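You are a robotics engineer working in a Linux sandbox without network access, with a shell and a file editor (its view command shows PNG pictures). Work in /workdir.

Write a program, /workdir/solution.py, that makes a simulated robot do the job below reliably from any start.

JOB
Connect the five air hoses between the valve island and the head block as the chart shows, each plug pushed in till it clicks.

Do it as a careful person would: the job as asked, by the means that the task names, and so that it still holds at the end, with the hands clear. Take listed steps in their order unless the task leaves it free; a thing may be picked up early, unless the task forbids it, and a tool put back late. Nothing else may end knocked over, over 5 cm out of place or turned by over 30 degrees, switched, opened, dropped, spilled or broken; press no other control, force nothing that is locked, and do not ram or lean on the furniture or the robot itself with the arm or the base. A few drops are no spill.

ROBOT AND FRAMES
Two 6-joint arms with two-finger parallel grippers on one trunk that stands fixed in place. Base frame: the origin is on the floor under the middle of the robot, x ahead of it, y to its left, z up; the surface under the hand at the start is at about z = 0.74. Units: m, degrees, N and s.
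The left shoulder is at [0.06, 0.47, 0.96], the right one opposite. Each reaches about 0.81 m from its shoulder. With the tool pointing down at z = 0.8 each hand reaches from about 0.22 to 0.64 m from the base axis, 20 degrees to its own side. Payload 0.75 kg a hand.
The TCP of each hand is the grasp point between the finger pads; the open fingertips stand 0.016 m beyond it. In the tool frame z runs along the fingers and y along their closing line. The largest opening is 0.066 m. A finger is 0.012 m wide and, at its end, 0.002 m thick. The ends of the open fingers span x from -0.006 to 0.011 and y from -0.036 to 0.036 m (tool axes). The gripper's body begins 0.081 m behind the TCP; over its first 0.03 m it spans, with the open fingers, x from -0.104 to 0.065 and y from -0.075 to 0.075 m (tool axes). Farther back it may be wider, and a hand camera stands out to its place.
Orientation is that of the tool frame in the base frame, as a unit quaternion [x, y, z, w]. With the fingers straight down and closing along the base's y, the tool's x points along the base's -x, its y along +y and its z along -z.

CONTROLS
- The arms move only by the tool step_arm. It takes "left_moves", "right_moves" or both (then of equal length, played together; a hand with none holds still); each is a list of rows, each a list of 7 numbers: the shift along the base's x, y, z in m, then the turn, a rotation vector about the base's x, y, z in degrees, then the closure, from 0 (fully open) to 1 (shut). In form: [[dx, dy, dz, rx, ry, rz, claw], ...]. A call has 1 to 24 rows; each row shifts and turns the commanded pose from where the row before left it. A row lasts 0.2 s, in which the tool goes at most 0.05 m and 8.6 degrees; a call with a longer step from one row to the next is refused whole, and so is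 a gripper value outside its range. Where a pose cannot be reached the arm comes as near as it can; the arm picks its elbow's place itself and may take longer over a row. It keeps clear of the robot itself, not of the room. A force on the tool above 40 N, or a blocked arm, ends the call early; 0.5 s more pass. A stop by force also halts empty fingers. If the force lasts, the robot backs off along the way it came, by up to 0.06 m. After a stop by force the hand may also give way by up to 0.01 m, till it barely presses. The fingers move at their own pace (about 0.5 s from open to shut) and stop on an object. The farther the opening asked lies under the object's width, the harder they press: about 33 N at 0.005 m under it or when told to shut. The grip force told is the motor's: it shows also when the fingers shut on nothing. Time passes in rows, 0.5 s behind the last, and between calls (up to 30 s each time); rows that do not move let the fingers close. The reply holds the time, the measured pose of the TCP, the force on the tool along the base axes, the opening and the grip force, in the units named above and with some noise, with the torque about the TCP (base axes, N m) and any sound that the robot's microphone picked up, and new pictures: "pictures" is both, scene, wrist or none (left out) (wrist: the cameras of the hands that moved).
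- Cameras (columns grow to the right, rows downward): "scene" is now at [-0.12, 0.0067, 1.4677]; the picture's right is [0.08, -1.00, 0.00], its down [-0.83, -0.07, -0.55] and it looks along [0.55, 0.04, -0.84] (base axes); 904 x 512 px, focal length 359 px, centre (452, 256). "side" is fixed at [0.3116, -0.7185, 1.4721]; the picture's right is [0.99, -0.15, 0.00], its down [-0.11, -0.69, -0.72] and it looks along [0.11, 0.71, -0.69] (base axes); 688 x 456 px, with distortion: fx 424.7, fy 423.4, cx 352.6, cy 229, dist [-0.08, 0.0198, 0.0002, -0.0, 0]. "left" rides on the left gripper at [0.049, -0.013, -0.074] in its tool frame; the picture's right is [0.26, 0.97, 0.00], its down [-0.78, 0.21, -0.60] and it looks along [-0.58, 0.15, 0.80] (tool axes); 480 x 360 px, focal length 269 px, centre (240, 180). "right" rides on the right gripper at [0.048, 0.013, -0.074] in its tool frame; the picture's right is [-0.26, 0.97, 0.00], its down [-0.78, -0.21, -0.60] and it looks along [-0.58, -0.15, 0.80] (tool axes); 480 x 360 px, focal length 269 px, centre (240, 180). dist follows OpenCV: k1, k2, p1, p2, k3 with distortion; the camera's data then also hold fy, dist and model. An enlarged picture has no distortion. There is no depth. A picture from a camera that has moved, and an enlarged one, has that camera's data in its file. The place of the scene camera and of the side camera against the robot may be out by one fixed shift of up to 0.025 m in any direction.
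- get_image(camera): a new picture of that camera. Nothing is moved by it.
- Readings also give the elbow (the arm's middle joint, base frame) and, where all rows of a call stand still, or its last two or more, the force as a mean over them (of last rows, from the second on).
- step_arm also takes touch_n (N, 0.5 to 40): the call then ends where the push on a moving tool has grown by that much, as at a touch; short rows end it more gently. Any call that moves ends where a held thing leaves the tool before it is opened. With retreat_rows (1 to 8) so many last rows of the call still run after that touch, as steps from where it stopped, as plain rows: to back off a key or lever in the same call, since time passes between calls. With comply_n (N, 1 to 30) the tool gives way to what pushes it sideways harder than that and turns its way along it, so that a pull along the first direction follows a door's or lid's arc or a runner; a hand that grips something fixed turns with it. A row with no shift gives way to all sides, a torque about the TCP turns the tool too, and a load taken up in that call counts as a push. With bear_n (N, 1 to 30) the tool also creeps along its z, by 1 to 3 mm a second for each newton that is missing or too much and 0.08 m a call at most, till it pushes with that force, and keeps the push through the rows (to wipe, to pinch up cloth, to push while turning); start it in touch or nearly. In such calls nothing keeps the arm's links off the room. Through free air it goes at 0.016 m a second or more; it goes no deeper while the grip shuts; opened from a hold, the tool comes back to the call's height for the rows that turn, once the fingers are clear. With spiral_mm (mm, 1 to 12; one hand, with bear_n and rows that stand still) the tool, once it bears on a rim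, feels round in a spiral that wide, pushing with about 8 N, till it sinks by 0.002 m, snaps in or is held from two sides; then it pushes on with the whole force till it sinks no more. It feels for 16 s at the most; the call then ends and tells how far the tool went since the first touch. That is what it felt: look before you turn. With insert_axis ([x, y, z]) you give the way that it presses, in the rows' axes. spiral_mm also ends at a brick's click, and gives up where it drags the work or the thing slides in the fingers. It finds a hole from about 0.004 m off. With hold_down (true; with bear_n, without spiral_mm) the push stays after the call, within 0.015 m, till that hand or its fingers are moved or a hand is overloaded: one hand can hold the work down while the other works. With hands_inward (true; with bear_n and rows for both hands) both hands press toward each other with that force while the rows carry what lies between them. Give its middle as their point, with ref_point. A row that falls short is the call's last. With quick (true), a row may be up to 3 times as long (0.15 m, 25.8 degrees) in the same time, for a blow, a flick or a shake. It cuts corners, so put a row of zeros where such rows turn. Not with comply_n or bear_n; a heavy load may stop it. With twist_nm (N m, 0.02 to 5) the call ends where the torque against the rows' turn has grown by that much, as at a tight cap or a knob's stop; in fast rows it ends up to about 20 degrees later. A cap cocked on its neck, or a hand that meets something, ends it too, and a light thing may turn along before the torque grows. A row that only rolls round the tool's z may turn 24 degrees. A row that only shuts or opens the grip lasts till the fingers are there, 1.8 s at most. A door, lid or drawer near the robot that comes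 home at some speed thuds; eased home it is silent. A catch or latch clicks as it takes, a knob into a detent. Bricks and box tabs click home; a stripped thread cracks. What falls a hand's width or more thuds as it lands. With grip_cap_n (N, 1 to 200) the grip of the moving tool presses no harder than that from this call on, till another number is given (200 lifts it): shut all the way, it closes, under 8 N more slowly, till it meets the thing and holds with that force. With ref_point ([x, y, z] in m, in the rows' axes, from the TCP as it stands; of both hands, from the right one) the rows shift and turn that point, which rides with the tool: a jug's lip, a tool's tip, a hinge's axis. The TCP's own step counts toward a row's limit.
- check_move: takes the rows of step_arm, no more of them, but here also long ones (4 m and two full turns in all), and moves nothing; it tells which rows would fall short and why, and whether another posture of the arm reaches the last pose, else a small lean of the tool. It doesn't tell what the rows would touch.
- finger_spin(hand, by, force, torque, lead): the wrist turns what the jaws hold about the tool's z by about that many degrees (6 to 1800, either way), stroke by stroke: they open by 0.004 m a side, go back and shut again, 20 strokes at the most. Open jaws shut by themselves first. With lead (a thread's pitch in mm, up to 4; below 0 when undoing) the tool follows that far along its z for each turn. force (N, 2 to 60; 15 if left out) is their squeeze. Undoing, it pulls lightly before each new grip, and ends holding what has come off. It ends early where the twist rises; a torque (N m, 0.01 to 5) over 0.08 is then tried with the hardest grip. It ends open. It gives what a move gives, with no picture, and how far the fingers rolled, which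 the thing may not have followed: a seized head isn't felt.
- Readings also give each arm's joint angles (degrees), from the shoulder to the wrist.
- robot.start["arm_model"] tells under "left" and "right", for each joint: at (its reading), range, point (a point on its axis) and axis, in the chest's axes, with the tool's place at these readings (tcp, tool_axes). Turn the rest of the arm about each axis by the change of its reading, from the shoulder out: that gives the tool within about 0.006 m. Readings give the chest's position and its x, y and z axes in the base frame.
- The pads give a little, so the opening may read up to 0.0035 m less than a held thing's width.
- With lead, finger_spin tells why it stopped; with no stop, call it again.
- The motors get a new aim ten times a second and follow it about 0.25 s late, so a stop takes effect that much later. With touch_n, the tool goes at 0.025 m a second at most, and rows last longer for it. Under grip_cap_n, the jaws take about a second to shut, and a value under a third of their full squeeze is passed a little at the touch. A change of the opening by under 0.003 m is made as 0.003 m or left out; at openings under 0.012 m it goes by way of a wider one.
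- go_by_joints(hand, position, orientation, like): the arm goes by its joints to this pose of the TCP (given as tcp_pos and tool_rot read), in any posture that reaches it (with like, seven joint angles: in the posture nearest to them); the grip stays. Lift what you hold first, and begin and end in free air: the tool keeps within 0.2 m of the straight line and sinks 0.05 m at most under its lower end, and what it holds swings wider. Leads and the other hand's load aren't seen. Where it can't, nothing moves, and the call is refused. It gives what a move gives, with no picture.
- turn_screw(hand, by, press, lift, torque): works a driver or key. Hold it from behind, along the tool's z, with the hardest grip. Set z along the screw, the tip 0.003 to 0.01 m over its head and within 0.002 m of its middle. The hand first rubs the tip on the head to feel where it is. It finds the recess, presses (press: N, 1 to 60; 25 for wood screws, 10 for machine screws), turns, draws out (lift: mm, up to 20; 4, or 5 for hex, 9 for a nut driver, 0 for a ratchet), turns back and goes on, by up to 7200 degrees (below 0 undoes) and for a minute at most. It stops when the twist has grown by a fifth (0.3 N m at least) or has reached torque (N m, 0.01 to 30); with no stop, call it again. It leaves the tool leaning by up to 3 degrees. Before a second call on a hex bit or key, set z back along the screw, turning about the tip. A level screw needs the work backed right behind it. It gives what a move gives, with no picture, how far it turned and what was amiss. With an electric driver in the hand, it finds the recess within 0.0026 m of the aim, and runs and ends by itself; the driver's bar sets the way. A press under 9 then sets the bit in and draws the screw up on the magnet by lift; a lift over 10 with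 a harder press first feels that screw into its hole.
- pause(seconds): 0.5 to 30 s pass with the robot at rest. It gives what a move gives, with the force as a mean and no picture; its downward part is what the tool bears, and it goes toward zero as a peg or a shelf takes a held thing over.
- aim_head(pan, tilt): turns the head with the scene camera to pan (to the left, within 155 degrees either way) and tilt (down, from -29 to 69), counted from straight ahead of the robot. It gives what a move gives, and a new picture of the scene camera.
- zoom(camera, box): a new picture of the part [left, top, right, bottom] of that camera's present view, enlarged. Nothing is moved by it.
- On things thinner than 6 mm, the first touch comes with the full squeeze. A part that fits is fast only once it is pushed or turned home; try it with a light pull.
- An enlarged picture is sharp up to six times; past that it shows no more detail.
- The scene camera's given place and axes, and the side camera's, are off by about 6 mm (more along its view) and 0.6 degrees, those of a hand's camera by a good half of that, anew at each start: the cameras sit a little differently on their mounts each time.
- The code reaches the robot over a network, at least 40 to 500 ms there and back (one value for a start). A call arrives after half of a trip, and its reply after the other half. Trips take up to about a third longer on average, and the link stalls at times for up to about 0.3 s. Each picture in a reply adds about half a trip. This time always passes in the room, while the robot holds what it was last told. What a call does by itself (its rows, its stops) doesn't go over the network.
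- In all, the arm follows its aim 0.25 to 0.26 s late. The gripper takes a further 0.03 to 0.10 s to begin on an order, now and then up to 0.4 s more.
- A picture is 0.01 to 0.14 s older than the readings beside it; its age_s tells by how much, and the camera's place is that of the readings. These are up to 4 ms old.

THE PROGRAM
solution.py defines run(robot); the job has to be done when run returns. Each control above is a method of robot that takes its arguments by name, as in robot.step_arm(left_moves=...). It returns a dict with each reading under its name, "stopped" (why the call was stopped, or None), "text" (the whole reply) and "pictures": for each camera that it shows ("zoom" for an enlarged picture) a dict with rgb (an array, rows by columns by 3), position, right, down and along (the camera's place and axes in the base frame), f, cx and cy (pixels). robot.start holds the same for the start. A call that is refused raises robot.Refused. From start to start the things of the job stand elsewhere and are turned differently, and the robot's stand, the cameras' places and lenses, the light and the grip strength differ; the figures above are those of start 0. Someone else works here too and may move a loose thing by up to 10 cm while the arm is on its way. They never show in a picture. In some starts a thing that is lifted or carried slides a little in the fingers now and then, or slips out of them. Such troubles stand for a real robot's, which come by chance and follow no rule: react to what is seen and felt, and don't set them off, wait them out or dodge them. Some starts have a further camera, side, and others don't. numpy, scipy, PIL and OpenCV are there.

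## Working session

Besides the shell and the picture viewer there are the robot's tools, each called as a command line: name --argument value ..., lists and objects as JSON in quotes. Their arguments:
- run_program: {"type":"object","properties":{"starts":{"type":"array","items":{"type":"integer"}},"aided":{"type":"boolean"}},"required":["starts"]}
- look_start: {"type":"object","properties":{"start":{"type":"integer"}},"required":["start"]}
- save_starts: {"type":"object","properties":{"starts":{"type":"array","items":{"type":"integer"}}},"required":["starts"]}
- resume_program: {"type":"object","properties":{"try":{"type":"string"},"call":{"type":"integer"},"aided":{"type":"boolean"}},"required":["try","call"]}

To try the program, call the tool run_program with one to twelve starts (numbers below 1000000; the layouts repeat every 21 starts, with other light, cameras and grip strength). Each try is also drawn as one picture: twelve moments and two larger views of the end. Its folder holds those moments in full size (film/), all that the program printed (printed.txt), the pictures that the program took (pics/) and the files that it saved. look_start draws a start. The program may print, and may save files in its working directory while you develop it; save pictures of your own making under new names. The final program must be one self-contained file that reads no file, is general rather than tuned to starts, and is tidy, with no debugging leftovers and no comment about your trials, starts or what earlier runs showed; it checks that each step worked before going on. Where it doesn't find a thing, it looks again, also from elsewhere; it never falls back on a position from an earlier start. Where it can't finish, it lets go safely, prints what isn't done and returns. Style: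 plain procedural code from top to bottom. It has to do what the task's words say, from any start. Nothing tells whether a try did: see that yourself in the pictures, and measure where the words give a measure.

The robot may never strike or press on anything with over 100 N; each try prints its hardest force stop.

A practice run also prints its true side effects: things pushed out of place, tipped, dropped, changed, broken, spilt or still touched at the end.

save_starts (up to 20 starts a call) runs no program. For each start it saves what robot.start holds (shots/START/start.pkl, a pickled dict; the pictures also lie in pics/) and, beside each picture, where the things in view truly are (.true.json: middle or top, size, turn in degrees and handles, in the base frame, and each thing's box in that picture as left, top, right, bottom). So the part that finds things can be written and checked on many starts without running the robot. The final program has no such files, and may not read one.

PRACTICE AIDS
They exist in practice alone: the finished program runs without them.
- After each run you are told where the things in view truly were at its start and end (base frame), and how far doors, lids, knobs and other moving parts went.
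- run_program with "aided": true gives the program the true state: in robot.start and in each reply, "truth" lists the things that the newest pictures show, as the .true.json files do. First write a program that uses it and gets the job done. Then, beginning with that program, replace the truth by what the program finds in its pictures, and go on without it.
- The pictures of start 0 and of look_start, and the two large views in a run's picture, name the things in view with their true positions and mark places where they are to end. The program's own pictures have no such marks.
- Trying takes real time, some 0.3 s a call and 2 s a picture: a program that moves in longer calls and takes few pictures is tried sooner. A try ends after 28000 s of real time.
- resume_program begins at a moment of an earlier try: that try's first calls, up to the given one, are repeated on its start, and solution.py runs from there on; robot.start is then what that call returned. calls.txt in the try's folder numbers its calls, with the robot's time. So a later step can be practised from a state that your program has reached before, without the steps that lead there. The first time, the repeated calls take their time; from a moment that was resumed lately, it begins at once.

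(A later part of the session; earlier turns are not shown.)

View /workdir/view/a.png

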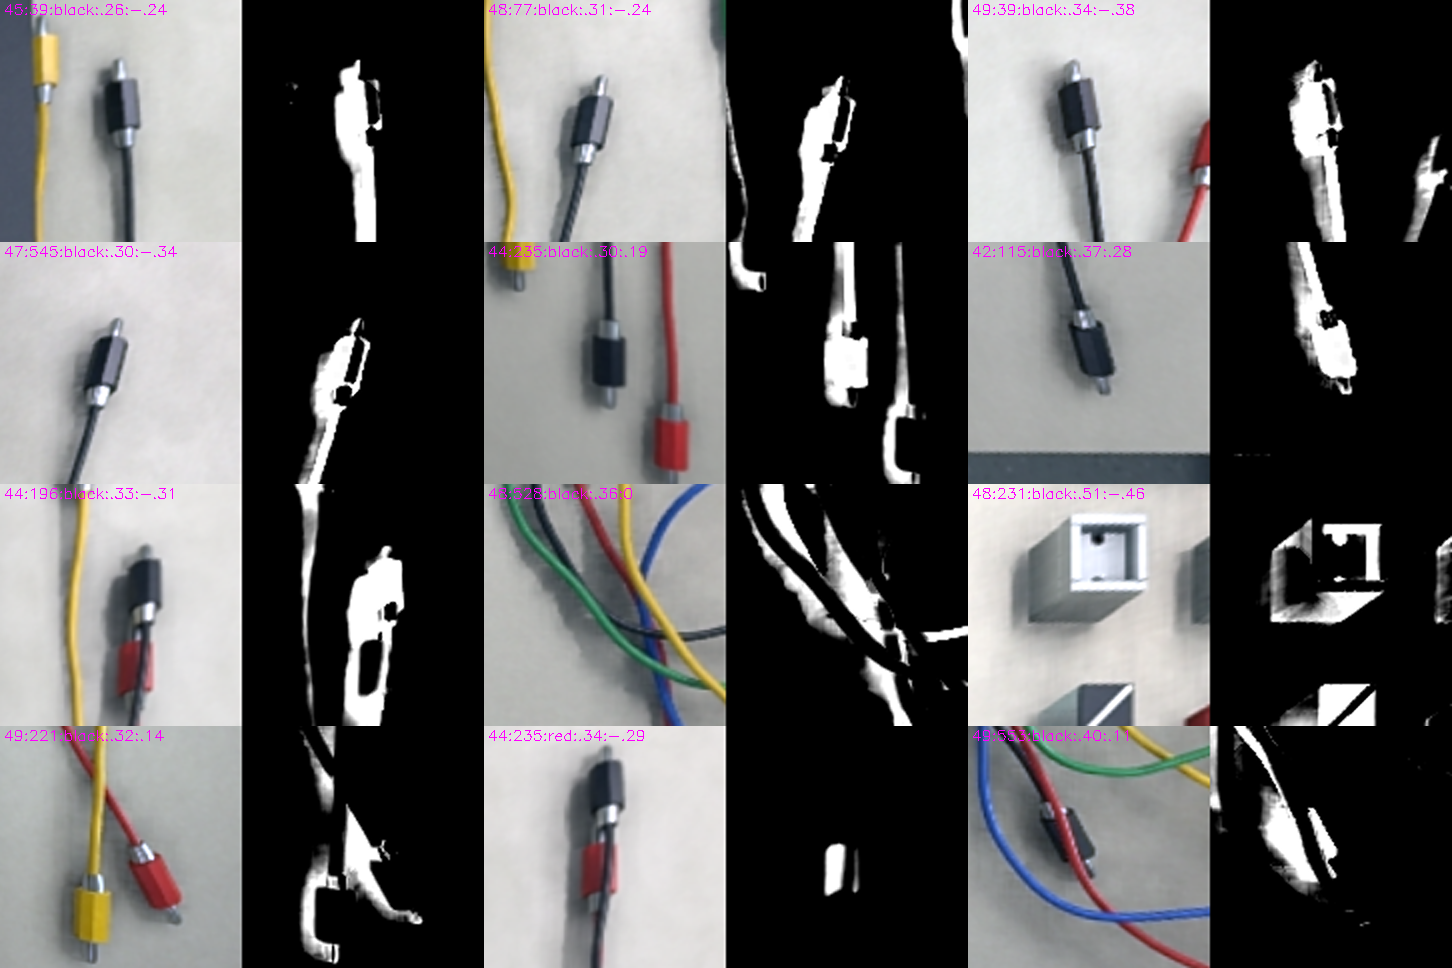

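```bash
cd /workdir && ls && wc -l src/*.py && cat src/a_head.py src/b_*.py src/c_scene.py
```

```text
a4.py
an1.py
an2.pkl
an2.py
an3.py
base_exp.py
base_q.py
build.py
dev.py
devtail.py
dv.py
exp.py
exph.py
kin.py
lg.py
mkset.py
mont.py
pics
runs
sc.py
set13.pkl
shots
solution.py
src
src_012
start0
t1.py
t2.py
t3.py
t4.py
t5.py
t6.py
t7.pkl
t7.py
t8.py
tools_truth.py
tr.py
v1.py
view
vis0.py
   53 src/a_head.py
   69 src/b_geom.py
  139 src/c_scene.py
   71 src/d_chart.py
  145 src/e_fit.py
  156 src/f_arm.py
  169 src/g_site.py
  163 src/h_pick.py
   93 src/i_insert.py
   62 src/j_run.py
 1120 total
"""Connect the five air hoses between the valve island and the head block as the chart shows.

The scene camera finds the ports, reads the chart and finds the loose plugs. The hand cameras
measure plugs and ports by fitting edge models to their pictures. Each plug is levelled in front
of its port, led in along the port's axis and pushed until it clicks.
"""
import itertools

import cv2
import numpy as np
from scipy.linalg import block_diag
from scipy.optimize import least_squares, linear_sum_assignment
from scipy.spatial.transform import Rotation

X, Y, Z = np.eye(3)
DEGREE = np.pi / 180

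# The room and the parts (m). A plug's frame has x toward its tip, a port's has x into the block.
TABLE = 0.74
TABLE_MIDDLE, TABLE_HALF_SIZE = np.array([0.39, 0.0, 0.7469]), (0.22, 0.52)
PORT_HEIGHT = 0.040
PORT_PITCH = 0.042
FACE_HALF_WIDTH, FACE_TOP = 0.107, 0.036
BLOCK_TOPS = {"valve": 0.065, "head": 0.055}
RING_RADII = (0.00793, 0.0052)
PLUG_RADIUS = 0.0075
PLUG_REST = 0.0069
BODY_REAR, BODY_MIDDLE, BODY_FRONT, PLUG_TIP = -0.014, -0.002, 0.010, 0.022
HOSE_LENGTH, HOSE_REACH = 0.47, 0.56

# Colours as a share of the table's brightness in red, green and blue.
TINTS = {
    "red": (0.99, 0.37, 0.41),
    "blue": (0.31, 0.54, 1.10),
    "yellow": (1.14, 0.97, 0.25),
    "green": (0.31, 0.75, 0.55),
}
COLOURS = (*TINTS, "black")
RING_COLOURS = {"valve": "blue", "head": "yellow"}
FAINTEST_RING, FAINTEST_PLUG = 0.03, 0.4

# The robot: the joints that move, their friction as a dead band, and their stiffness (N m per rad).
JOINTS = [0, 1, 3, 4, 5, 6]
PLAY = np.radians([0.25, 0.66, 0.40, 0.14, 0.11, 0.28])
STIFFNESS = np.array([60.0, 265.0, 227.0, 60.0, 140.0, 11.0])
LONGEST_LEAD = 0.068
BASE_PLATE = np.array([[-0.3, -0.6, 0.6], [0.18, 0.6, 0.833]])
WIDE_OPEN, PLUG_OPEN = 0.066, 0.024
FINGER_MIDDLE = 0.0037
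CAMERA_AXES = ("right", "down", "along")

# The hand leans back by this much over a plug, so that it clears the block.
GRASP_TILT = 22 * DEGREE


# ---------------------------------------------------------------- geometry

def unit(vector):
    return vector / np.maximum(np.linalg.norm(vector, axis=-1, keepdims=True), 1e-12)


def turn(vector):
    return Rotation.from_rotvec(vector).as_matrix()


def turn_vector(matrix):
    return Rotation.from_matrix(matrix).as_rotvec()


def heading(yaw):
    return np.array([np.cos(yaw), np.sin(yaw), 0.0])


def bearing(vector):
    return np.arctan2(vector[1], vector[0])


def project(pic, points):
    local = (np.asarray(points) - pic["position"]) @ np.array([pic["right"], pic["down"], pic["along"]]).T
    return pic["f"] * local[..., :2] / np.maximum(local[..., 2:], 1e-3) + [pic["cx"], pic["cy"]]


def sight(pic, points):
    return unit(points - pic["position"])


def box_round(pic, points, margin=0.0):
    """The part of a picture that holds these points, for the zoom."""
    pixels = project(pic, np.reshape(points, (-1, 3)))
    size = np.array(pic["rgb"].shape[1::-1])
    low = np.clip(pixels.min(axis=0) - margin, 0, size - 40)
    high = np.clip(pixels.max(axis=0) + margin, low + 40, size)
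    return [*low.tolist(), *high.tolist()]


def corners(low, high):
    return np.stack(np.meshgrid(*zip(low, high)), axis=-1).reshape(-1, 3)


def frame_along(axis, side):
    """The frame with this x axis whose y axis is nearest to side."""
    up = unit(np.cross(axis, side))
    return np.column_stack([unit(axis), np.cross(up, unit(axis)), up])


def level_frame(yaw):
    return turn(yaw * Z)


def hand_rotation(yaw=0.0, tilt=0.0, lean=0.0):
    """Fingers down, then tipped toward the heading yaw by tilt and to its left by lean."""
    return turn(yaw * Z) @ turn(lean * X) @ turn((np.pi - tilt) * Y)


def distance(a, b):
    return float(np.linalg.norm(a - b))


def clearance(points, box):
    """The least distance of some points from a box, below zero inside it."""
    beyond = np.maximum(box[0] - points, points - box[1])
    return (np.linalg.norm(np.maximum(beyond, 0), axis=-1) + np.minimum(beyond.max(axis=-1), 0)).min()


# ---------------------------------------------------------------- finding things in pictures

def sample(image, pixels):
    flat = (pixels - 0.5).reshape(len(pixels), -1, 2).astype(np.float32)
    values = cv2.remap(image, flat, None, cv2.INTER_LINEAR, borderMode=cv2.BORDER_REPLICATE)
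    return values.reshape(pixels.shape[:-1] + image.shape[2:])


def plane_view(pic, middle, across, down, half_size, step=0.001):
    """A plane as seen square on: its picture, the point behind each pixel, and where it is in view."""
    columns, rows = (np.arange(-half, half + step / 2, step) for half in half_size)
    points = middle + columns[None, :, None] * across + rows[:, None, None] * down
    pixels = project(pic, points)
    scale = np.linalg.norm(project(pic, middle + step * across) - project(pic, middle))
    image = cv2.GaussianBlur(pic["rgb"].astype(np.float32), (0, 0), min(3.0, 0.3 + 0.3 * scale))
    in_view = ((pixels > 0) & (pixels < pic["rgb"].shape[1::-1])).all(axis=-1)
    return sample(image, pixels), points, in_view


def white_of(rgb):
    """The colour of the bright, plain surface that fills most of a picture."""
    pixels = rgb.reshape(-1, 3)[::7].astype(np.float32)
    level = pixels.min(axis=1)
    low, high = np.percentile(level, (70, 90))
    return np.median(pixels[(level >= low) & (level <= high)], axis=0) + 1


def paint(image, colour):
    """How much each pixel of a white-balanced picture has this colour, from 0 to 1."""
    tint = np.float32(TINTS[colour]) - np.float32(np.mean(TINTS[colour]))
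    chroma = image - image.mean(axis=-1, keepdims=True)
    along = chroma @ unit(tint)
    aside = np.linalg.norm(chroma - along[..., None] * unit(tint), axis=-1)
    share = (along - aside) / np.linalg.norm(tint) / (0.4 + 0.6 * image.mean(axis=-1) / np.mean(TINTS[colour]))
    return np.clip((share - 0.2) / 0.35, 0, 1)


def ring_response(image, colour):
    """High at the middle of a coloured port ring, in a view with 1 mm pixels."""
    tint = unit(np.float32(TINTS[colour]) - np.float32(np.mean(TINTS[colour])))
    chroma = np.log(image + 15) @ tint
    rows, columns = np.mgrid[-13:14, -13:14]
    radius = np.hypot(rows, columns)

    def mean_over(zone):
        return cv2.filter2D(chroma, -1, (zone / zone.sum()).astype(np.float32))

    ring = (radius > 5.5) & (radius < 8)
    quarters = (rows > abs(columns), -rows > abs(columns), columns >= abs(rows), -columns >= abs(rows))
    steps = [mean_over(ring & part) - mean_over((radius > 10) & (radius < 13) & part) for part in quarters]
    outer = np.sort(steps, axis=0)[:3].mean(axis=0)
    return np.minimum(outer, mean_over(ring) - mean_over(radius < 3.5))


def find_port_row(pic, colour, middle, down, half_size):
    """Five rings in a row, searched in a plane: their middles from left to right, and how clear the faintest is."""
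    image, points, in_view = plane_view(pic, middle, -Y, down, half_size)
    response = cv2.GaussianBlur(ring_response(image, colour) * in_view, (0, 0), 0.8)
    tops = np.argwhere(response == cv2.dilate(response, np.ones((21, 21))))
    tops = tops[np.argsort(-response[tuple(tops.T)])[:16]]
    places, strengths = points[tuple(tops.T)], response[tuple(tops.T)]
    best, row = 0.0, None
    for left, right in itertools.permutations(places, 2):
        if abs(left[1] - right[1] - 4 * PORT_PITCH) < PORT_PITCH and abs((left - right) @ down) < 0.06:
            misses = np.linalg.norm(np.linspace(left, right, 5)[:, None] - places, axis=-1)
            nearest = misses.argmin(axis=1)
            if misses.min(axis=1).max() < 0.008 and strengths[nearest].min() > best:
                best, row = strengths[nearest].min(), places[nearest]
    return row, float(best)


def hidden_by(solid, eye, points):
    """Which points a solid hides from the eye."""
    eye, points = ((places - solid["middle"]) @ solid["frame"] for places in (eye, points))
    passes = (solid["box"][:, None, None] - eye) / (points - eye + 1e-9)
    enters, leaves = passes.min(axis=0).max(axis=-1), passes.max(axis=0).min(axis=-1)
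    return np.maximum(enters, 0) < np.minimum(leaves, 1)


def hose_map(pic, middle, half_size, solids):
    """A plan of the table round middle with 1 mm pixels: for each colour, where hoses and plugs of it show."""
    image, points, in_view = plane_view(pic, middle, X, Y, half_size)
    for solid in solids:
        in_view &= ~hidden_by(solid, pic["position"], points)
    balanced = image / white_of(pic["rgb"])
    masks = {colour: paint(balanced, colour) for colour in TINTS}
    coloured = cv2.dilate(np.max(list(masks.values()), axis=0), np.ones((3, 3)))
    grey = balanced.max(axis=-1)
    ground = cv2.morphologyEx(grey, cv2.MORPH_CLOSE, cv2.getStructuringElement(cv2.MORPH_ELLIPSE, (27, 27)))
    masks["black"] = np.clip((0.78 - grey / ground) / 0.2, 0, 1) * (1 - coloured) * (ground > 0.5)
    return {"points": points, **{colour: (mask * in_view).astype(np.float32) for colour, mask in masks.items()}}


def other_hoses(plan, colour):
    return np.max([plan[other] for other in COLOURS if other != colour], axis=0)


def map_value(plan, mask, points):
    return sample(mask, (points - plan["points"][0, 0])[..., :2] * 1000 + 0.5)


def zone_mean(mask, spots, along, aside, slope=0.0):
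    """The mean of a mask over a strip (mm) that rides on each spot (column, row, angle)."""
    a, b = (grid.ravel() for grid in np.meshgrid(np.arange(along[0], along[1] + 1, 2), aside))
    b = b + slope * (a - along[1])
    cos, sin = np.cos(spots[:, 2:]), np.sin(spots[:, 2:])
    pixels = np.stack([spots[:, :1] + a * cos - b * sin, spots[:, 1:2] + a * sin + b * cos], axis=-1)
    return sample(mask, pixels + 0.5).mean(axis=1)


def find_plugs(plan, colour):
    """The plugs of this colour on a plan, the clearest first: a body, a bare ferrule and stem, and a hose behind."""
    mask = plan[colour]
    maybe = np.maximum(mask, 0.5 * other_hoses(plan, colour))
    blobs = cv2.GaussianBlur(mask, (0, 0), 4) - cv2.GaussianBlur(mask, (0, 0), 16)
    thick = cv2.morphologyEx(mask, cv2.MORPH_OPEN, cv2.getStructuringElement(cv2.MORPH_ELLIPSE, (11, 11)))
    thin = cv2.dilate(mask - thick, np.ones((3, 3)))
    shifts = np.stack(np.meshgrid(np.arange(-6, 7, 2), np.arange(-6, 7, 2), np.radians(np.arange(0, 360, 6))), -1)
    plugs = []
    for _ in range(24):
        row, column = np.unravel_index(blobs.argmax(), blobs.shape)
        if blobs[row, column] < 0.25:
            break
        cv2.circle(blobs, (int(column), int(row)), 12, 0, -1)
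        spots = shifts.reshape(-1, 3) + (column, row, 0)
        body = np.mean([zone_mean(maybe, spots, (-10, 10), (side,)) ** 0.5 for side in (-5, 0, 5)], axis=0) ** 2
        body *= np.minimum(zone_mean(mask, spots, (-10, 10), (-5, 0, 5)) / 0.6, 1)
        flanks = [zone_mean(mask, spots, (-12, 12), (side * 12, side * 15)) for side in (-1, 1)]
        bare = 1 - 0.5 * zone_mean(mask, spots, (18, 30), (-4, 0, 4)) - 0.3 * zone_mean(mask, spots, (-18, -16), (-3, 0, 3))
        hose = np.max([zone_mean(thin, spots, (-39, -23), (0,), slope) for slope in (-0.4, -0.2, 0, 0.2, 0.4)], axis=0)
        score = body * bare * (1 - 0.7 * np.min(flanks, axis=0) - 0.2 * np.max(flanks, axis=0)) * (0.5 + 0.5 * hose)
        best = score.argmax()
        centre = plan["points"][0, 0] + np.r_[spots[best, :2] / 1000, 0] - heading(spots[best, 2]) * BODY_MIDDLE
        plugs.append({"colour": colour, "centre": centre, "frame": level_frame(spots[best, 2]), "score": float(score[best])})
    plugs.sort(key=lambda plug: -plug["score"])
    return [plug for i, plug in enumerate(plugs) if plug["score"] > FAINTEST_PLUG
            and all(distance(plug["centre"], other["centre"]) > 0.02 for other in plugs[:i])]
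```

```bash
cd /workdir && cat src/d_chart.py src/e_fit.py src/f_arm.py
```

```text
# ---------------------------------------------------------------- reading the chart

def find_bar(mask):
    """The left and right end of the largest straight, slender bar in a mask, or None."""
    solid = cv2.morphologyEx((mask > 0.5).astype(np.uint8), cv2.MORPH_OPEN, np.ones((6, 6)))
    outlines = cv2.findContours(solid, cv2.RETR_EXTERNAL, cv2.CHAIN_APPROX_NONE)[0]
    for outline in sorted(outlines, key=cv2.contourArea, reverse=True):
        box = cv2.minAreaRect(outline)
        thickness, length = sorted(box[1])
        if length > max(100, 12 * thickness) and cv2.contourArea(outline) > 0.7 * thickness * length:
            points = cv2.boxPoints(box)
            return points[np.argsort(points[:, 0])].reshape(2, 2, 2).mean(axis=1) + 0.5
    return None


def lettering(image, light_on_dark):
    """The writing in a patch, cut to its bounds and brought to one size, for comparison."""
    grey = image.mean(axis=-1) * (1 if light_on_dark else -1)
    ground, peak = np.percentile(grey, (30, 95))
    ink = np.clip((grey - ground) / max(peak - ground, 1e-3), 0, 1).astype(np.float32)
    strokes = cv2.morphologyEx((ink > 0.5).astype(np.uint8), cv2.MORPH_OPEN, np.ones((3, 3)))
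    count, parts, stats, _ = cv2.connectedComponentsWithStats(strokes)
    rim = np.unique(np.r_[parts[0], parts[-1]])
    keep = [i for i in range(1, count) if i not in rim and stats[i, cv2.CC_STAT_HEIGHT] > 0.15 * len(ink)]
    if not keep:
        return np.zeros(64 * 24)
    left, top, width, height = cv2.boundingRect(np.isin(parts, keep).astype(np.uint8))
    shape = cv2.resize(ink[top:top + height, left:left + width], (64, 24), interpolation=cv2.INTER_AREA)
    shape = cv2.GaussianBlur(shape, (0, 0), 1.2).ravel()
    return unit(shape - shape.mean())


def port_labels(pic, ports, light_on_dark):
    along = unit(ports[-1] - ports[0])
    patches = [plane_view(pic, port + 0.0235 * Z, along, -Z, (0.021, 0.0135), 0.00025)[0] for port in ports]
    return np.array([lettering(patch, light_on_dark) for patch in patches])


def read_chart(pic, labels):
    """For each hose colour, the port of each block whose label the chart shows; None if it is unclear."""
    image = pic["rgb"].astype(np.float32)
    balanced = cv2.GaussianBlur(image, (0, 0), 1) / white_of(image)
    bars = [find_bar(paint(balanced, colour)) for colour in TINTS]
    if any(bar is None for bar in bars):
        return None
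    heights = np.mean(bars, axis=1)[:, 1]
    gaps = np.diff(np.sort(heights))
    lines = np.r_[0, np.cumsum(np.round(gaps / max(gaps.min(), 1)))][np.argsort(np.argsort(heights))].tolist()
    grid = np.float32([(end, line) for line in lines for end in (0, 1)])
    warp = cv2.findHomography(grid, np.reshape(bars, (-1, 2)))[0]
    if warp is None or max(lines) > 4:
        return None

    def patch(source, start, end, line, half_height):
        places = np.meshgrid(np.arange(start, end, 0.004), line + np.arange(-half_height, half_height, 0.016))
        return sample(source, cv2.perspectiveTransform(np.stack(places, axis=-1), warp))

    free = [line for line in range(int(max(lines)) - 4, 5) if line not in lines]
    lines.append(min(free, key=lambda line: patch(balanced, 0.05, 0.95, line, 0.05).mean()))
    plan = {colour: {} for colour in COLOURS}
    for block, span in (("valve", (-0.25, -0.03)), ("head", (1.01, 1.6))):
        written = np.array([lettering(patch(image, *span, line - 0.1, 0.46), block == "valve") for line in lines])
        likeness = written @ labels[block].T
        rows, ports = linear_sum_assignment(-likeness)
        if np.sort(likeness[rows, ports])[1] < 0.5:
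            return None
        for colour, port in zip(COLOURS, ports):
            plan[colour][block] = int(port)
    return plan


# ---------------------------------------------------------------- measuring with edge models

def edge_strength(pic, image, edges, gap):
    ends = project(pic, edges).astype(np.float32)
    run = ends[..., 1, :] - ends[..., 0, :]
    across = (unit(run)[..., ::-1] * np.float32([gap, -gap]))[..., None, :]
    line = ends[..., :1, :] + np.float32([0.125, 0.375, 0.625, 0.875])[:, None] * run[..., None, :]
    step = (sample(image, line + across) - sample(image, line - across)).mean(axis=-2)
    return np.log1p(np.linalg.norm(step, axis=-1) / 0.15)


def fit_outline(pic, outline, place, frame, shifts, turns, first_gap):
    """Move a model till its edges lie on the picture's: its place, its frame and how clear the edges are.

    The rows of shifts and turns tell how far it may be off; first_gap tells that across the view.
    """
    random = np.random.default_rng(0)
    image = np.log(pic["rgb"].astype(np.float32) + 15)
    spread = block_diag(shifts, turns)
    mean, cover = np.zeros(len(spread)), np.eye(len(spread))
    count = 1200
    for gap in np.geomspace(max(2.0, first_gap * pic["f"] / distance(pic["position"], place)), 1.2, 6):
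        soft = cv2.GaussianBlur(image, (0, 0), 0.6 * gap)
        for _ in range(3):
            step = mean @ spread
            edges, weights = outline((pic["position"] - place - step[:3]) @ turn(step[3:]) @ frame)
            trials = random.multivariate_normal(mean, cover, count)
            steps = trials @ spread
            points = edges.reshape(-1, 3) @ (turn(steps[:, 3:]) @ frame).transpose(0, 2, 1) + steps[:, None, :3]
            strength = edge_strength(pic, soft, place + points.reshape(count, -1, 2, 3), gap)
            best = trials[np.argsort(0.05 * (trials ** 2).sum(axis=1) - strength @ weights)[:40]]
            cover = 0.75 * (best - mean).T @ (best - mean) / len(best) + 0.25 * cover
            mean, count = best.mean(axis=0), 300
    step = mean @ spread
    DEBUG("fit", pic=pic, outline=outline, start=(place, frame), shifts=shifts, turns=turns, first_gap=first_gap, step=step)
    place, frame = place + step[:3], turn(step[3:]) @ frame
    strength = edge_strength(pic, soft, place + edges[None] @ frame.T, gap)[0]
    return place, frame, float(strength @ weights / weights.sum())


def view_shifts(pic, place, across, deep):
    """Shifts of a thing across the line of sight and along it."""
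    return frame_along(sight(pic, place), pic["right"]).T * np.array([[deep], [across], [across]])


def round_x(along, radius, angle):
    along, radius, angle = np.broadcast_arrays(along, radius, angle)
    return np.stack([along, radius * np.cos(angle), radius * np.sin(angle)], axis=-1)


def edge_model(*groups):
    """Edges and their weights, from groups of starts, ends and weights."""
    edges = np.concatenate([np.stack([start, end], axis=1) for start, end, _ in groups])
    weights = np.concatenate([np.broadcast_to(weight, len(start)) for start, _, weight in groups])
    return edges[weights > 0], weights[weights > 0]


def plug_outline(eye):
    """The edges of a plug that show from eye: the eight-sided body, the ferrule behind it and the stem."""
    start = np.radians(22.5 + 45 * np.arange(8))
    end = start + np.pi / 4
    view = np.arctan2(eye[2], eye[1])
    facing = np.cos(start + np.pi / 8 - view)
    seen = facing * np.hypot(eye[1], eye[2]) > PLUG_REST
    ridge = 1.0 * (seen | np.roll(seen, 1))
    from_behind = eye[0] < 0
    flanks = view + np.array([-1.5, 1.5])
    arc = view + np.radians([-80, -40, 0, 40])
    rear, middle, front = (round_x(x, PLUG_RADIUS, start) for x in (BODY_REAR + 0.0006, -0.002, BODY_FRONT))
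    return edge_model(
        (rear, middle, ridge),
        (middle, front, ridge),
        (front, round_x(BODY_FRONT, PLUG_RADIUS, end), 1.5 * seen),
        (rear, round_x(BODY_REAR + 0.0006, PLUG_RADIUS, end), 1.0 * (seen | from_behind & (facing > -0.6))),
        (round_x(BODY_REAR, 0.0051, flanks), round_x(-0.022, 0.0042, flanks), 0.7),
        (round_x(BODY_REAR, 0.0052, arc), round_x(BODY_REAR, 0.0052, arc + np.radians(40)), 0.7 * from_behind),
        (round_x(0.017, 0.003, flanks), round_x(0.020, 0.003, flanks), 0.5))


def finger_outline(_eye):
    """The edges of the wide open fingers, in the tool's frame."""
    steps = np.arange(4)[:, None]
    rear = np.array([0.0085, 0.036, 0.016]) + steps * np.array([0.00195, 0.0024, -0.008])
    front = np.array([-0.001, 0.033, 0.016]) + steps * np.array([-0.0022, 0.0004, -0.008])
    tip = np.linspace([0.0085, 0.033, 0.016], front[0], 3)
    lines = [line * [1, side, 1] for line in (rear, front, tip) for side in (1, -1)]
    return edge_model(*((line[:-1], line[1:], 1.0) for line in lines))


def find_ring(pic, colour, place, frame, reach):
    """The middle of the port ring within reach of place, on the plane of the face, and how clear it is."""
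    image, points, in_view = plane_view(pic, place, -frame[:, 1], -frame[:, 2], (reach + 0.013, reach + 0.013))
    response = cv2.GaussianBlur(ring_response(image, colour), (0, 0), 0.7)
    response *= in_view & (np.linalg.norm(points - place, axis=-1) < reach)
    spot = np.unravel_index(response.argmax(), response.shape)
    return points[spot], float(response[spot])


def ring_sights(pic, chroma, place, frame, window):
    """The lines of sight to points on a ring's outer and inner edge, each looked for within a window, and their radii."""
    angles = np.radians(np.arange(0, 360, 9))
    offsets = np.linspace(-window, window, 31)
    sights, radii = [], []
    for radius, sign in zip(RING_RADII, (-1, 1)):
        points = place + round_x(0.0, radius + offsets, angles[:, None]) @ frame.T
        rise = sign * np.gradient(sample(chroma, project(pic, points)), axis=1)
        peaks = rise.max(axis=1)
        near_peak = abs(np.arange(len(offsets)) - rise.argmax(axis=1)[:, None]) <= 6
        weights = np.maximum(rise - 0.5 * peaks[:, None], 0) * near_peak + 1e-9
        clear = peaks > max(0.5 * np.percentile(peaks, 80), 0)
        edge = np.average(points, axis=1, weights=np.broadcast_to(weights[..., None], points.shape))
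        sights.append(sight(pic, edge[clear]))
        radii += [radius] * int(clear.sum())
    return np.vstack(sights), np.array(radii)


def fit_rings(pic, colour, place, frame, offsets, doubt):
    """Fit rings at these offsets along a face: the face's place and frame, and the share of their edges that fit.

    doubt is the angle by which the frame may be off.
    """
    tint = np.float32(TINTS[colour]) - np.float32(np.mean(TINTS[colour]))
    chroma = cv2.GaussianBlur(pic["rgb"].astype(np.float32) @ tint, (0, 0), 1.0)
    step = np.zeros(7)
    for window, noise in ((0.0025, 0.0004), (0.0013, 0.00015), (0.0009, 0.00008)):
        turned = turn(step[3:6]) @ frame
        finds = [ring_sights(pic, chroma, place + step[:3] + offset * turned[:, 1], turned, window) for offset in offsets]
        sights, radii = (np.concatenate(part) for part in zip(*finds))
        middles = np.repeat(offsets, [len(find[1]) for find in finds])

        def misses(step):
            axes = turn(step[3:6]) @ frame
            eye, rays = (pic["position"] - place - step[:3]) @ axes, sights @ axes
            hits = eye - rays * (eye[0] / rays[:, :1])
            miss = np.hypot(hits[:, 1] - middles, hits[:, 2]) - radii - step[6] * np.sign(radii - np.mean(RING_RADII))
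            return np.arcsinh(2 * np.tanh(miss / noise / 2))

        def costs(step):
            return np.r_[misses(step), step[:3] / 0.005, step[3:6] / doubt, step[6] / 0.0002]

        step = least_squares(costs, step, x_scale=[0.001] * 3 + [0.01] * 3 + [0.0001]).x
    DEBUG("rings", pic=pic, start=(place, frame), step=step, offsets=offsets, doubt=doubt, colour=colour)
    return place + step[:3], turn(step[3:6]) @ frame, float((abs(misses(step)) < 1.2).sum() / (80 * len(offsets)))


# ---------------------------------------------------------------- the arms

def make_arm(start, side):
    """An arm's kinematics and state. Its command is kept as joint angles, the aim."""
    model = start["arm_model"][side]
    chest, axes = np.array(start["chest position"]), np.array(start["chest axes"])
    arm = {
        "side": side,
        "sign": 1 if side == "left" else -1,
        "at": np.radians(model["at"])[JOINTS],
        "limits": np.radians(model["range"])[JOINTS],
        "points": chest + np.array(model["point"])[JOINTS] @ axes,
        "axes": unit(np.array(model["axis"])[JOINTS] @ axes),
        "tcp": chest + np.array(model["tcp"]) @ axes,
        "tool": Rotation.from_matrix((np.array(model["tool_axes"]) @ axes).T).as_matrix(),
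        "sag": np.zeros(6),
        "slack": np.zeros(6),
        "opening": WIDE_OPEN,
        "table": TABLE,
    }
    read_arm(arm, start)
    arm["aim"] = arm["q"]
    pic = start["pictures"][side]
    arm["camera"] = {**pic, "position": (pic["position"] - arm["p"]) @ arm["R"],
                     **{axis: pic[axis] @ arm["R"] for axis in CAMERA_AXES}}
    return arm


def forward(arm, q):
    """The TCP's place and rotation at these joint angles, and the Jacobian."""
    rotation, shift, axes, points = np.eye(3), np.zeros(3), [], []
    for axis, point, joint in zip(arm["axes"], arm["points"], turn(arm["axes"] * (q - arm["at"])[:, None])):
        axes.append(rotation @ axis)
        points.append(rotation @ point + shift)
        rotation = rotation @ joint
        shift = points[-1] - rotation @ point
    p = rotation @ arm["tcp"] + shift
    return p, rotation @ arm["tool"], np.hstack([np.cross(axes, p - np.array(points)), axes]).T


def inverse(arm, p, R, q):
    """The joint angles for a pose, in the posture of q."""
    for _ in range(30):
        at, rotation, jacobian = forward(arm, q)
        miss = np.r_[p - at, turn_vector(R @ rotation.T)]
        step = np.linalg.solve(jacobian.T @ jacobian + 1e-6 * np.eye(6), jacobian.T @ miss)
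        q = q + step / max(1.0, abs(step).max() / 0.3)
        if abs(step).max() < 1e-5:
            break
    return q


def within_reach(arm, p, R):
    q = inverse(arm, p, R, arm["at"])
    inside = np.minimum(q - arm["limits"][:, 0], arm["limits"][:, 1] - q).min() > 5 * DEGREE
    return inside and distance(forward(arm, q)[0], p) < 0.001


def read_arm(arm, reply):
    side = arm["side"]
    arm["p"] = np.array(reply[side + "_tcp_pos"])
    arm["R"] = Rotation.from_quat(reply[side + "_tool_rot"]).as_matrix()
    arm["q"] = inverse(arm, arm["p"], arm["R"], np.radians(reply[side + "_joint angles"])[JOINTS])
    arm["width"] = reply[side + "_gripper_width"]


def drive(robot, arm, aims):
    """Lead the arm's command through these joint angles; the last reply is returned."""
    claw = 1 - arm["opening"] / WIDE_OPEN
    poses = [forward(arm, aim) for aim in (arm["aim"], *aims)]
    rows = []
    for before, after in zip(poses, poses[1:]):
        step = np.r_[after[0] - before[0], np.degrees(turn_vector(after[1] @ before[1].T))]
        parts = int(max(np.linalg.norm(step[:3]) / 0.049, np.linalg.norm(step[3:]) / 8.4)) + 1
        rows += [[*(step / parts).tolist(), claw]] * parts
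    rows.append([0.0] * 6 + [claw])
    for first in range(0, len(rows), 24):
        reply = robot.step_arm(**{arm["side"] + "_moves": rows[first:first + 24]}, pictures="none")
        read_arm(arm, reply)
        if reply["stopped"]:
            DEBUG("say", "STOP", reply["stopped"][:150], arm["p"])
            arm["aim"], arm["slack"] = arm["q"], np.zeros(6)
            return reply
    arm["aim"] = aims[-1]
    return reply


def move(robot, arm, p, R, pace=0.035, free=True):
    """Take the TCP straight to a pose, allowing for the joints' sag and friction; False if it was stopped.

    By how much it misses the pose tells the sag, unless the hand is not free.
    """
    q, aims = arm["aim"] - arm["sag"] - arm["slack"], []
    first_p, first_R, _ = forward(arm, q)
    shift, swing = p - first_p, turn_vector(R @ first_R.T)
    count = int(max(np.linalg.norm(shift) / pace, np.linalg.norm(swing) / (6.5 * DEGREE))) + 1
    for share in np.r_[np.arange(1, count), count - 0.3, count] / count:
        step = inverse(arm, first_p + share * shift, turn(share * swing) @ first_R, q) - q
        q = q + step
        arm["slack"] = arm["slack"] + np.minimum(abs(step) / (0.04 * DEGREE), 1) * (np.sign(step) * PLAY - arm["slack"])
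        aims.append(q + arm["sag"] + arm["slack"])
    if drive(robot, arm, aims)["stopped"]:
        return False
    DEBUG("move", side=arm["side"], p=p, R=R, got=(arm["p"], arm["R"]), shift=shift, dq=step, miss=arm["q"] - q, sag=arm["sag"], slack=arm["slack"], free=free)
    if free:
        gains = np.repeat((1.0, 1.0) if np.linalg.norm(shift) > 0.03 else (0.6, 0.3), 3)
        jacobian = forward(arm, q)[2]
        arm["sag"] = arm["sag"] + np.linalg.solve(jacobian, gains * (jacobian @ (q - arm["q"])))
    return True


def set_grip(robot, arm, opening):
    arm["opening"] = opening
    drive(robot, arm, [arm["aim"]])


def holds_plug(arm):
    return arm["opening"] == 0 and arm["width"] > 0.008


def travel(robot, arm, p, R, height=TABLE + 0.13):
    """Go to a pose by way of a height that clears the blocks and the hoses."""
    rise = height - arm["p"][2]
    if rise > 0.01 and not move(robot, arm, arm["p"] + rise * Z, arm["R"]):
        return False
    if height - p[2] > 0.01 and not move(robot, arm, np.r_[p[:2], height], R):
        return False
    return move(robot, arm, p, R)


def park(robot, arm):
    """Take the hand out of the scene camera's view of the work."""
    travel(robot, arm, np.array([0.33, 0.47 * arm["sign"], 1.0]), hand_rotation())


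def calibrate_camera(robot, arm):
    """Correct the hand camera's place by where it sees the open fingers."""
    set_grip(robot, arm, WIDE_OPEN)
    pic = {**arm["camera"], "rgb": robot.get_image(camera=arm["side"])["pictures"][arm["side"]]["rgb"]}
    error, _, score = fit_outline(pic, finger_outline, np.zeros(3), np.eye(3), 0.004 * np.eye(3), np.zeros((1, 3)), 0.003)
    DEBUG("say", "mount", arm["side"], error * 1000, score)
    arm["camera"]["position"] = arm["camera"]["position"] - error
    return score


def hand_look(robot, arm, points=None):
    """A picture of the hand camera, enlarged about these points if any are given."""
    camera = arm["camera"]
    pose = {"position": arm["p"] + arm["R"] @ camera["position"], **{axis: arm["R"] @ camera[axis] for axis in CAMERA_AXES}}
    if points is None:
        pic = robot.get_image(camera=arm["side"])["pictures"][arm["side"]]
    else:
        pic = robot.zoom(camera=arm["side"], box=box_round({**camera, **pose}, points))["pictures"]["zoom"]
    return {**pic, **pose}
```

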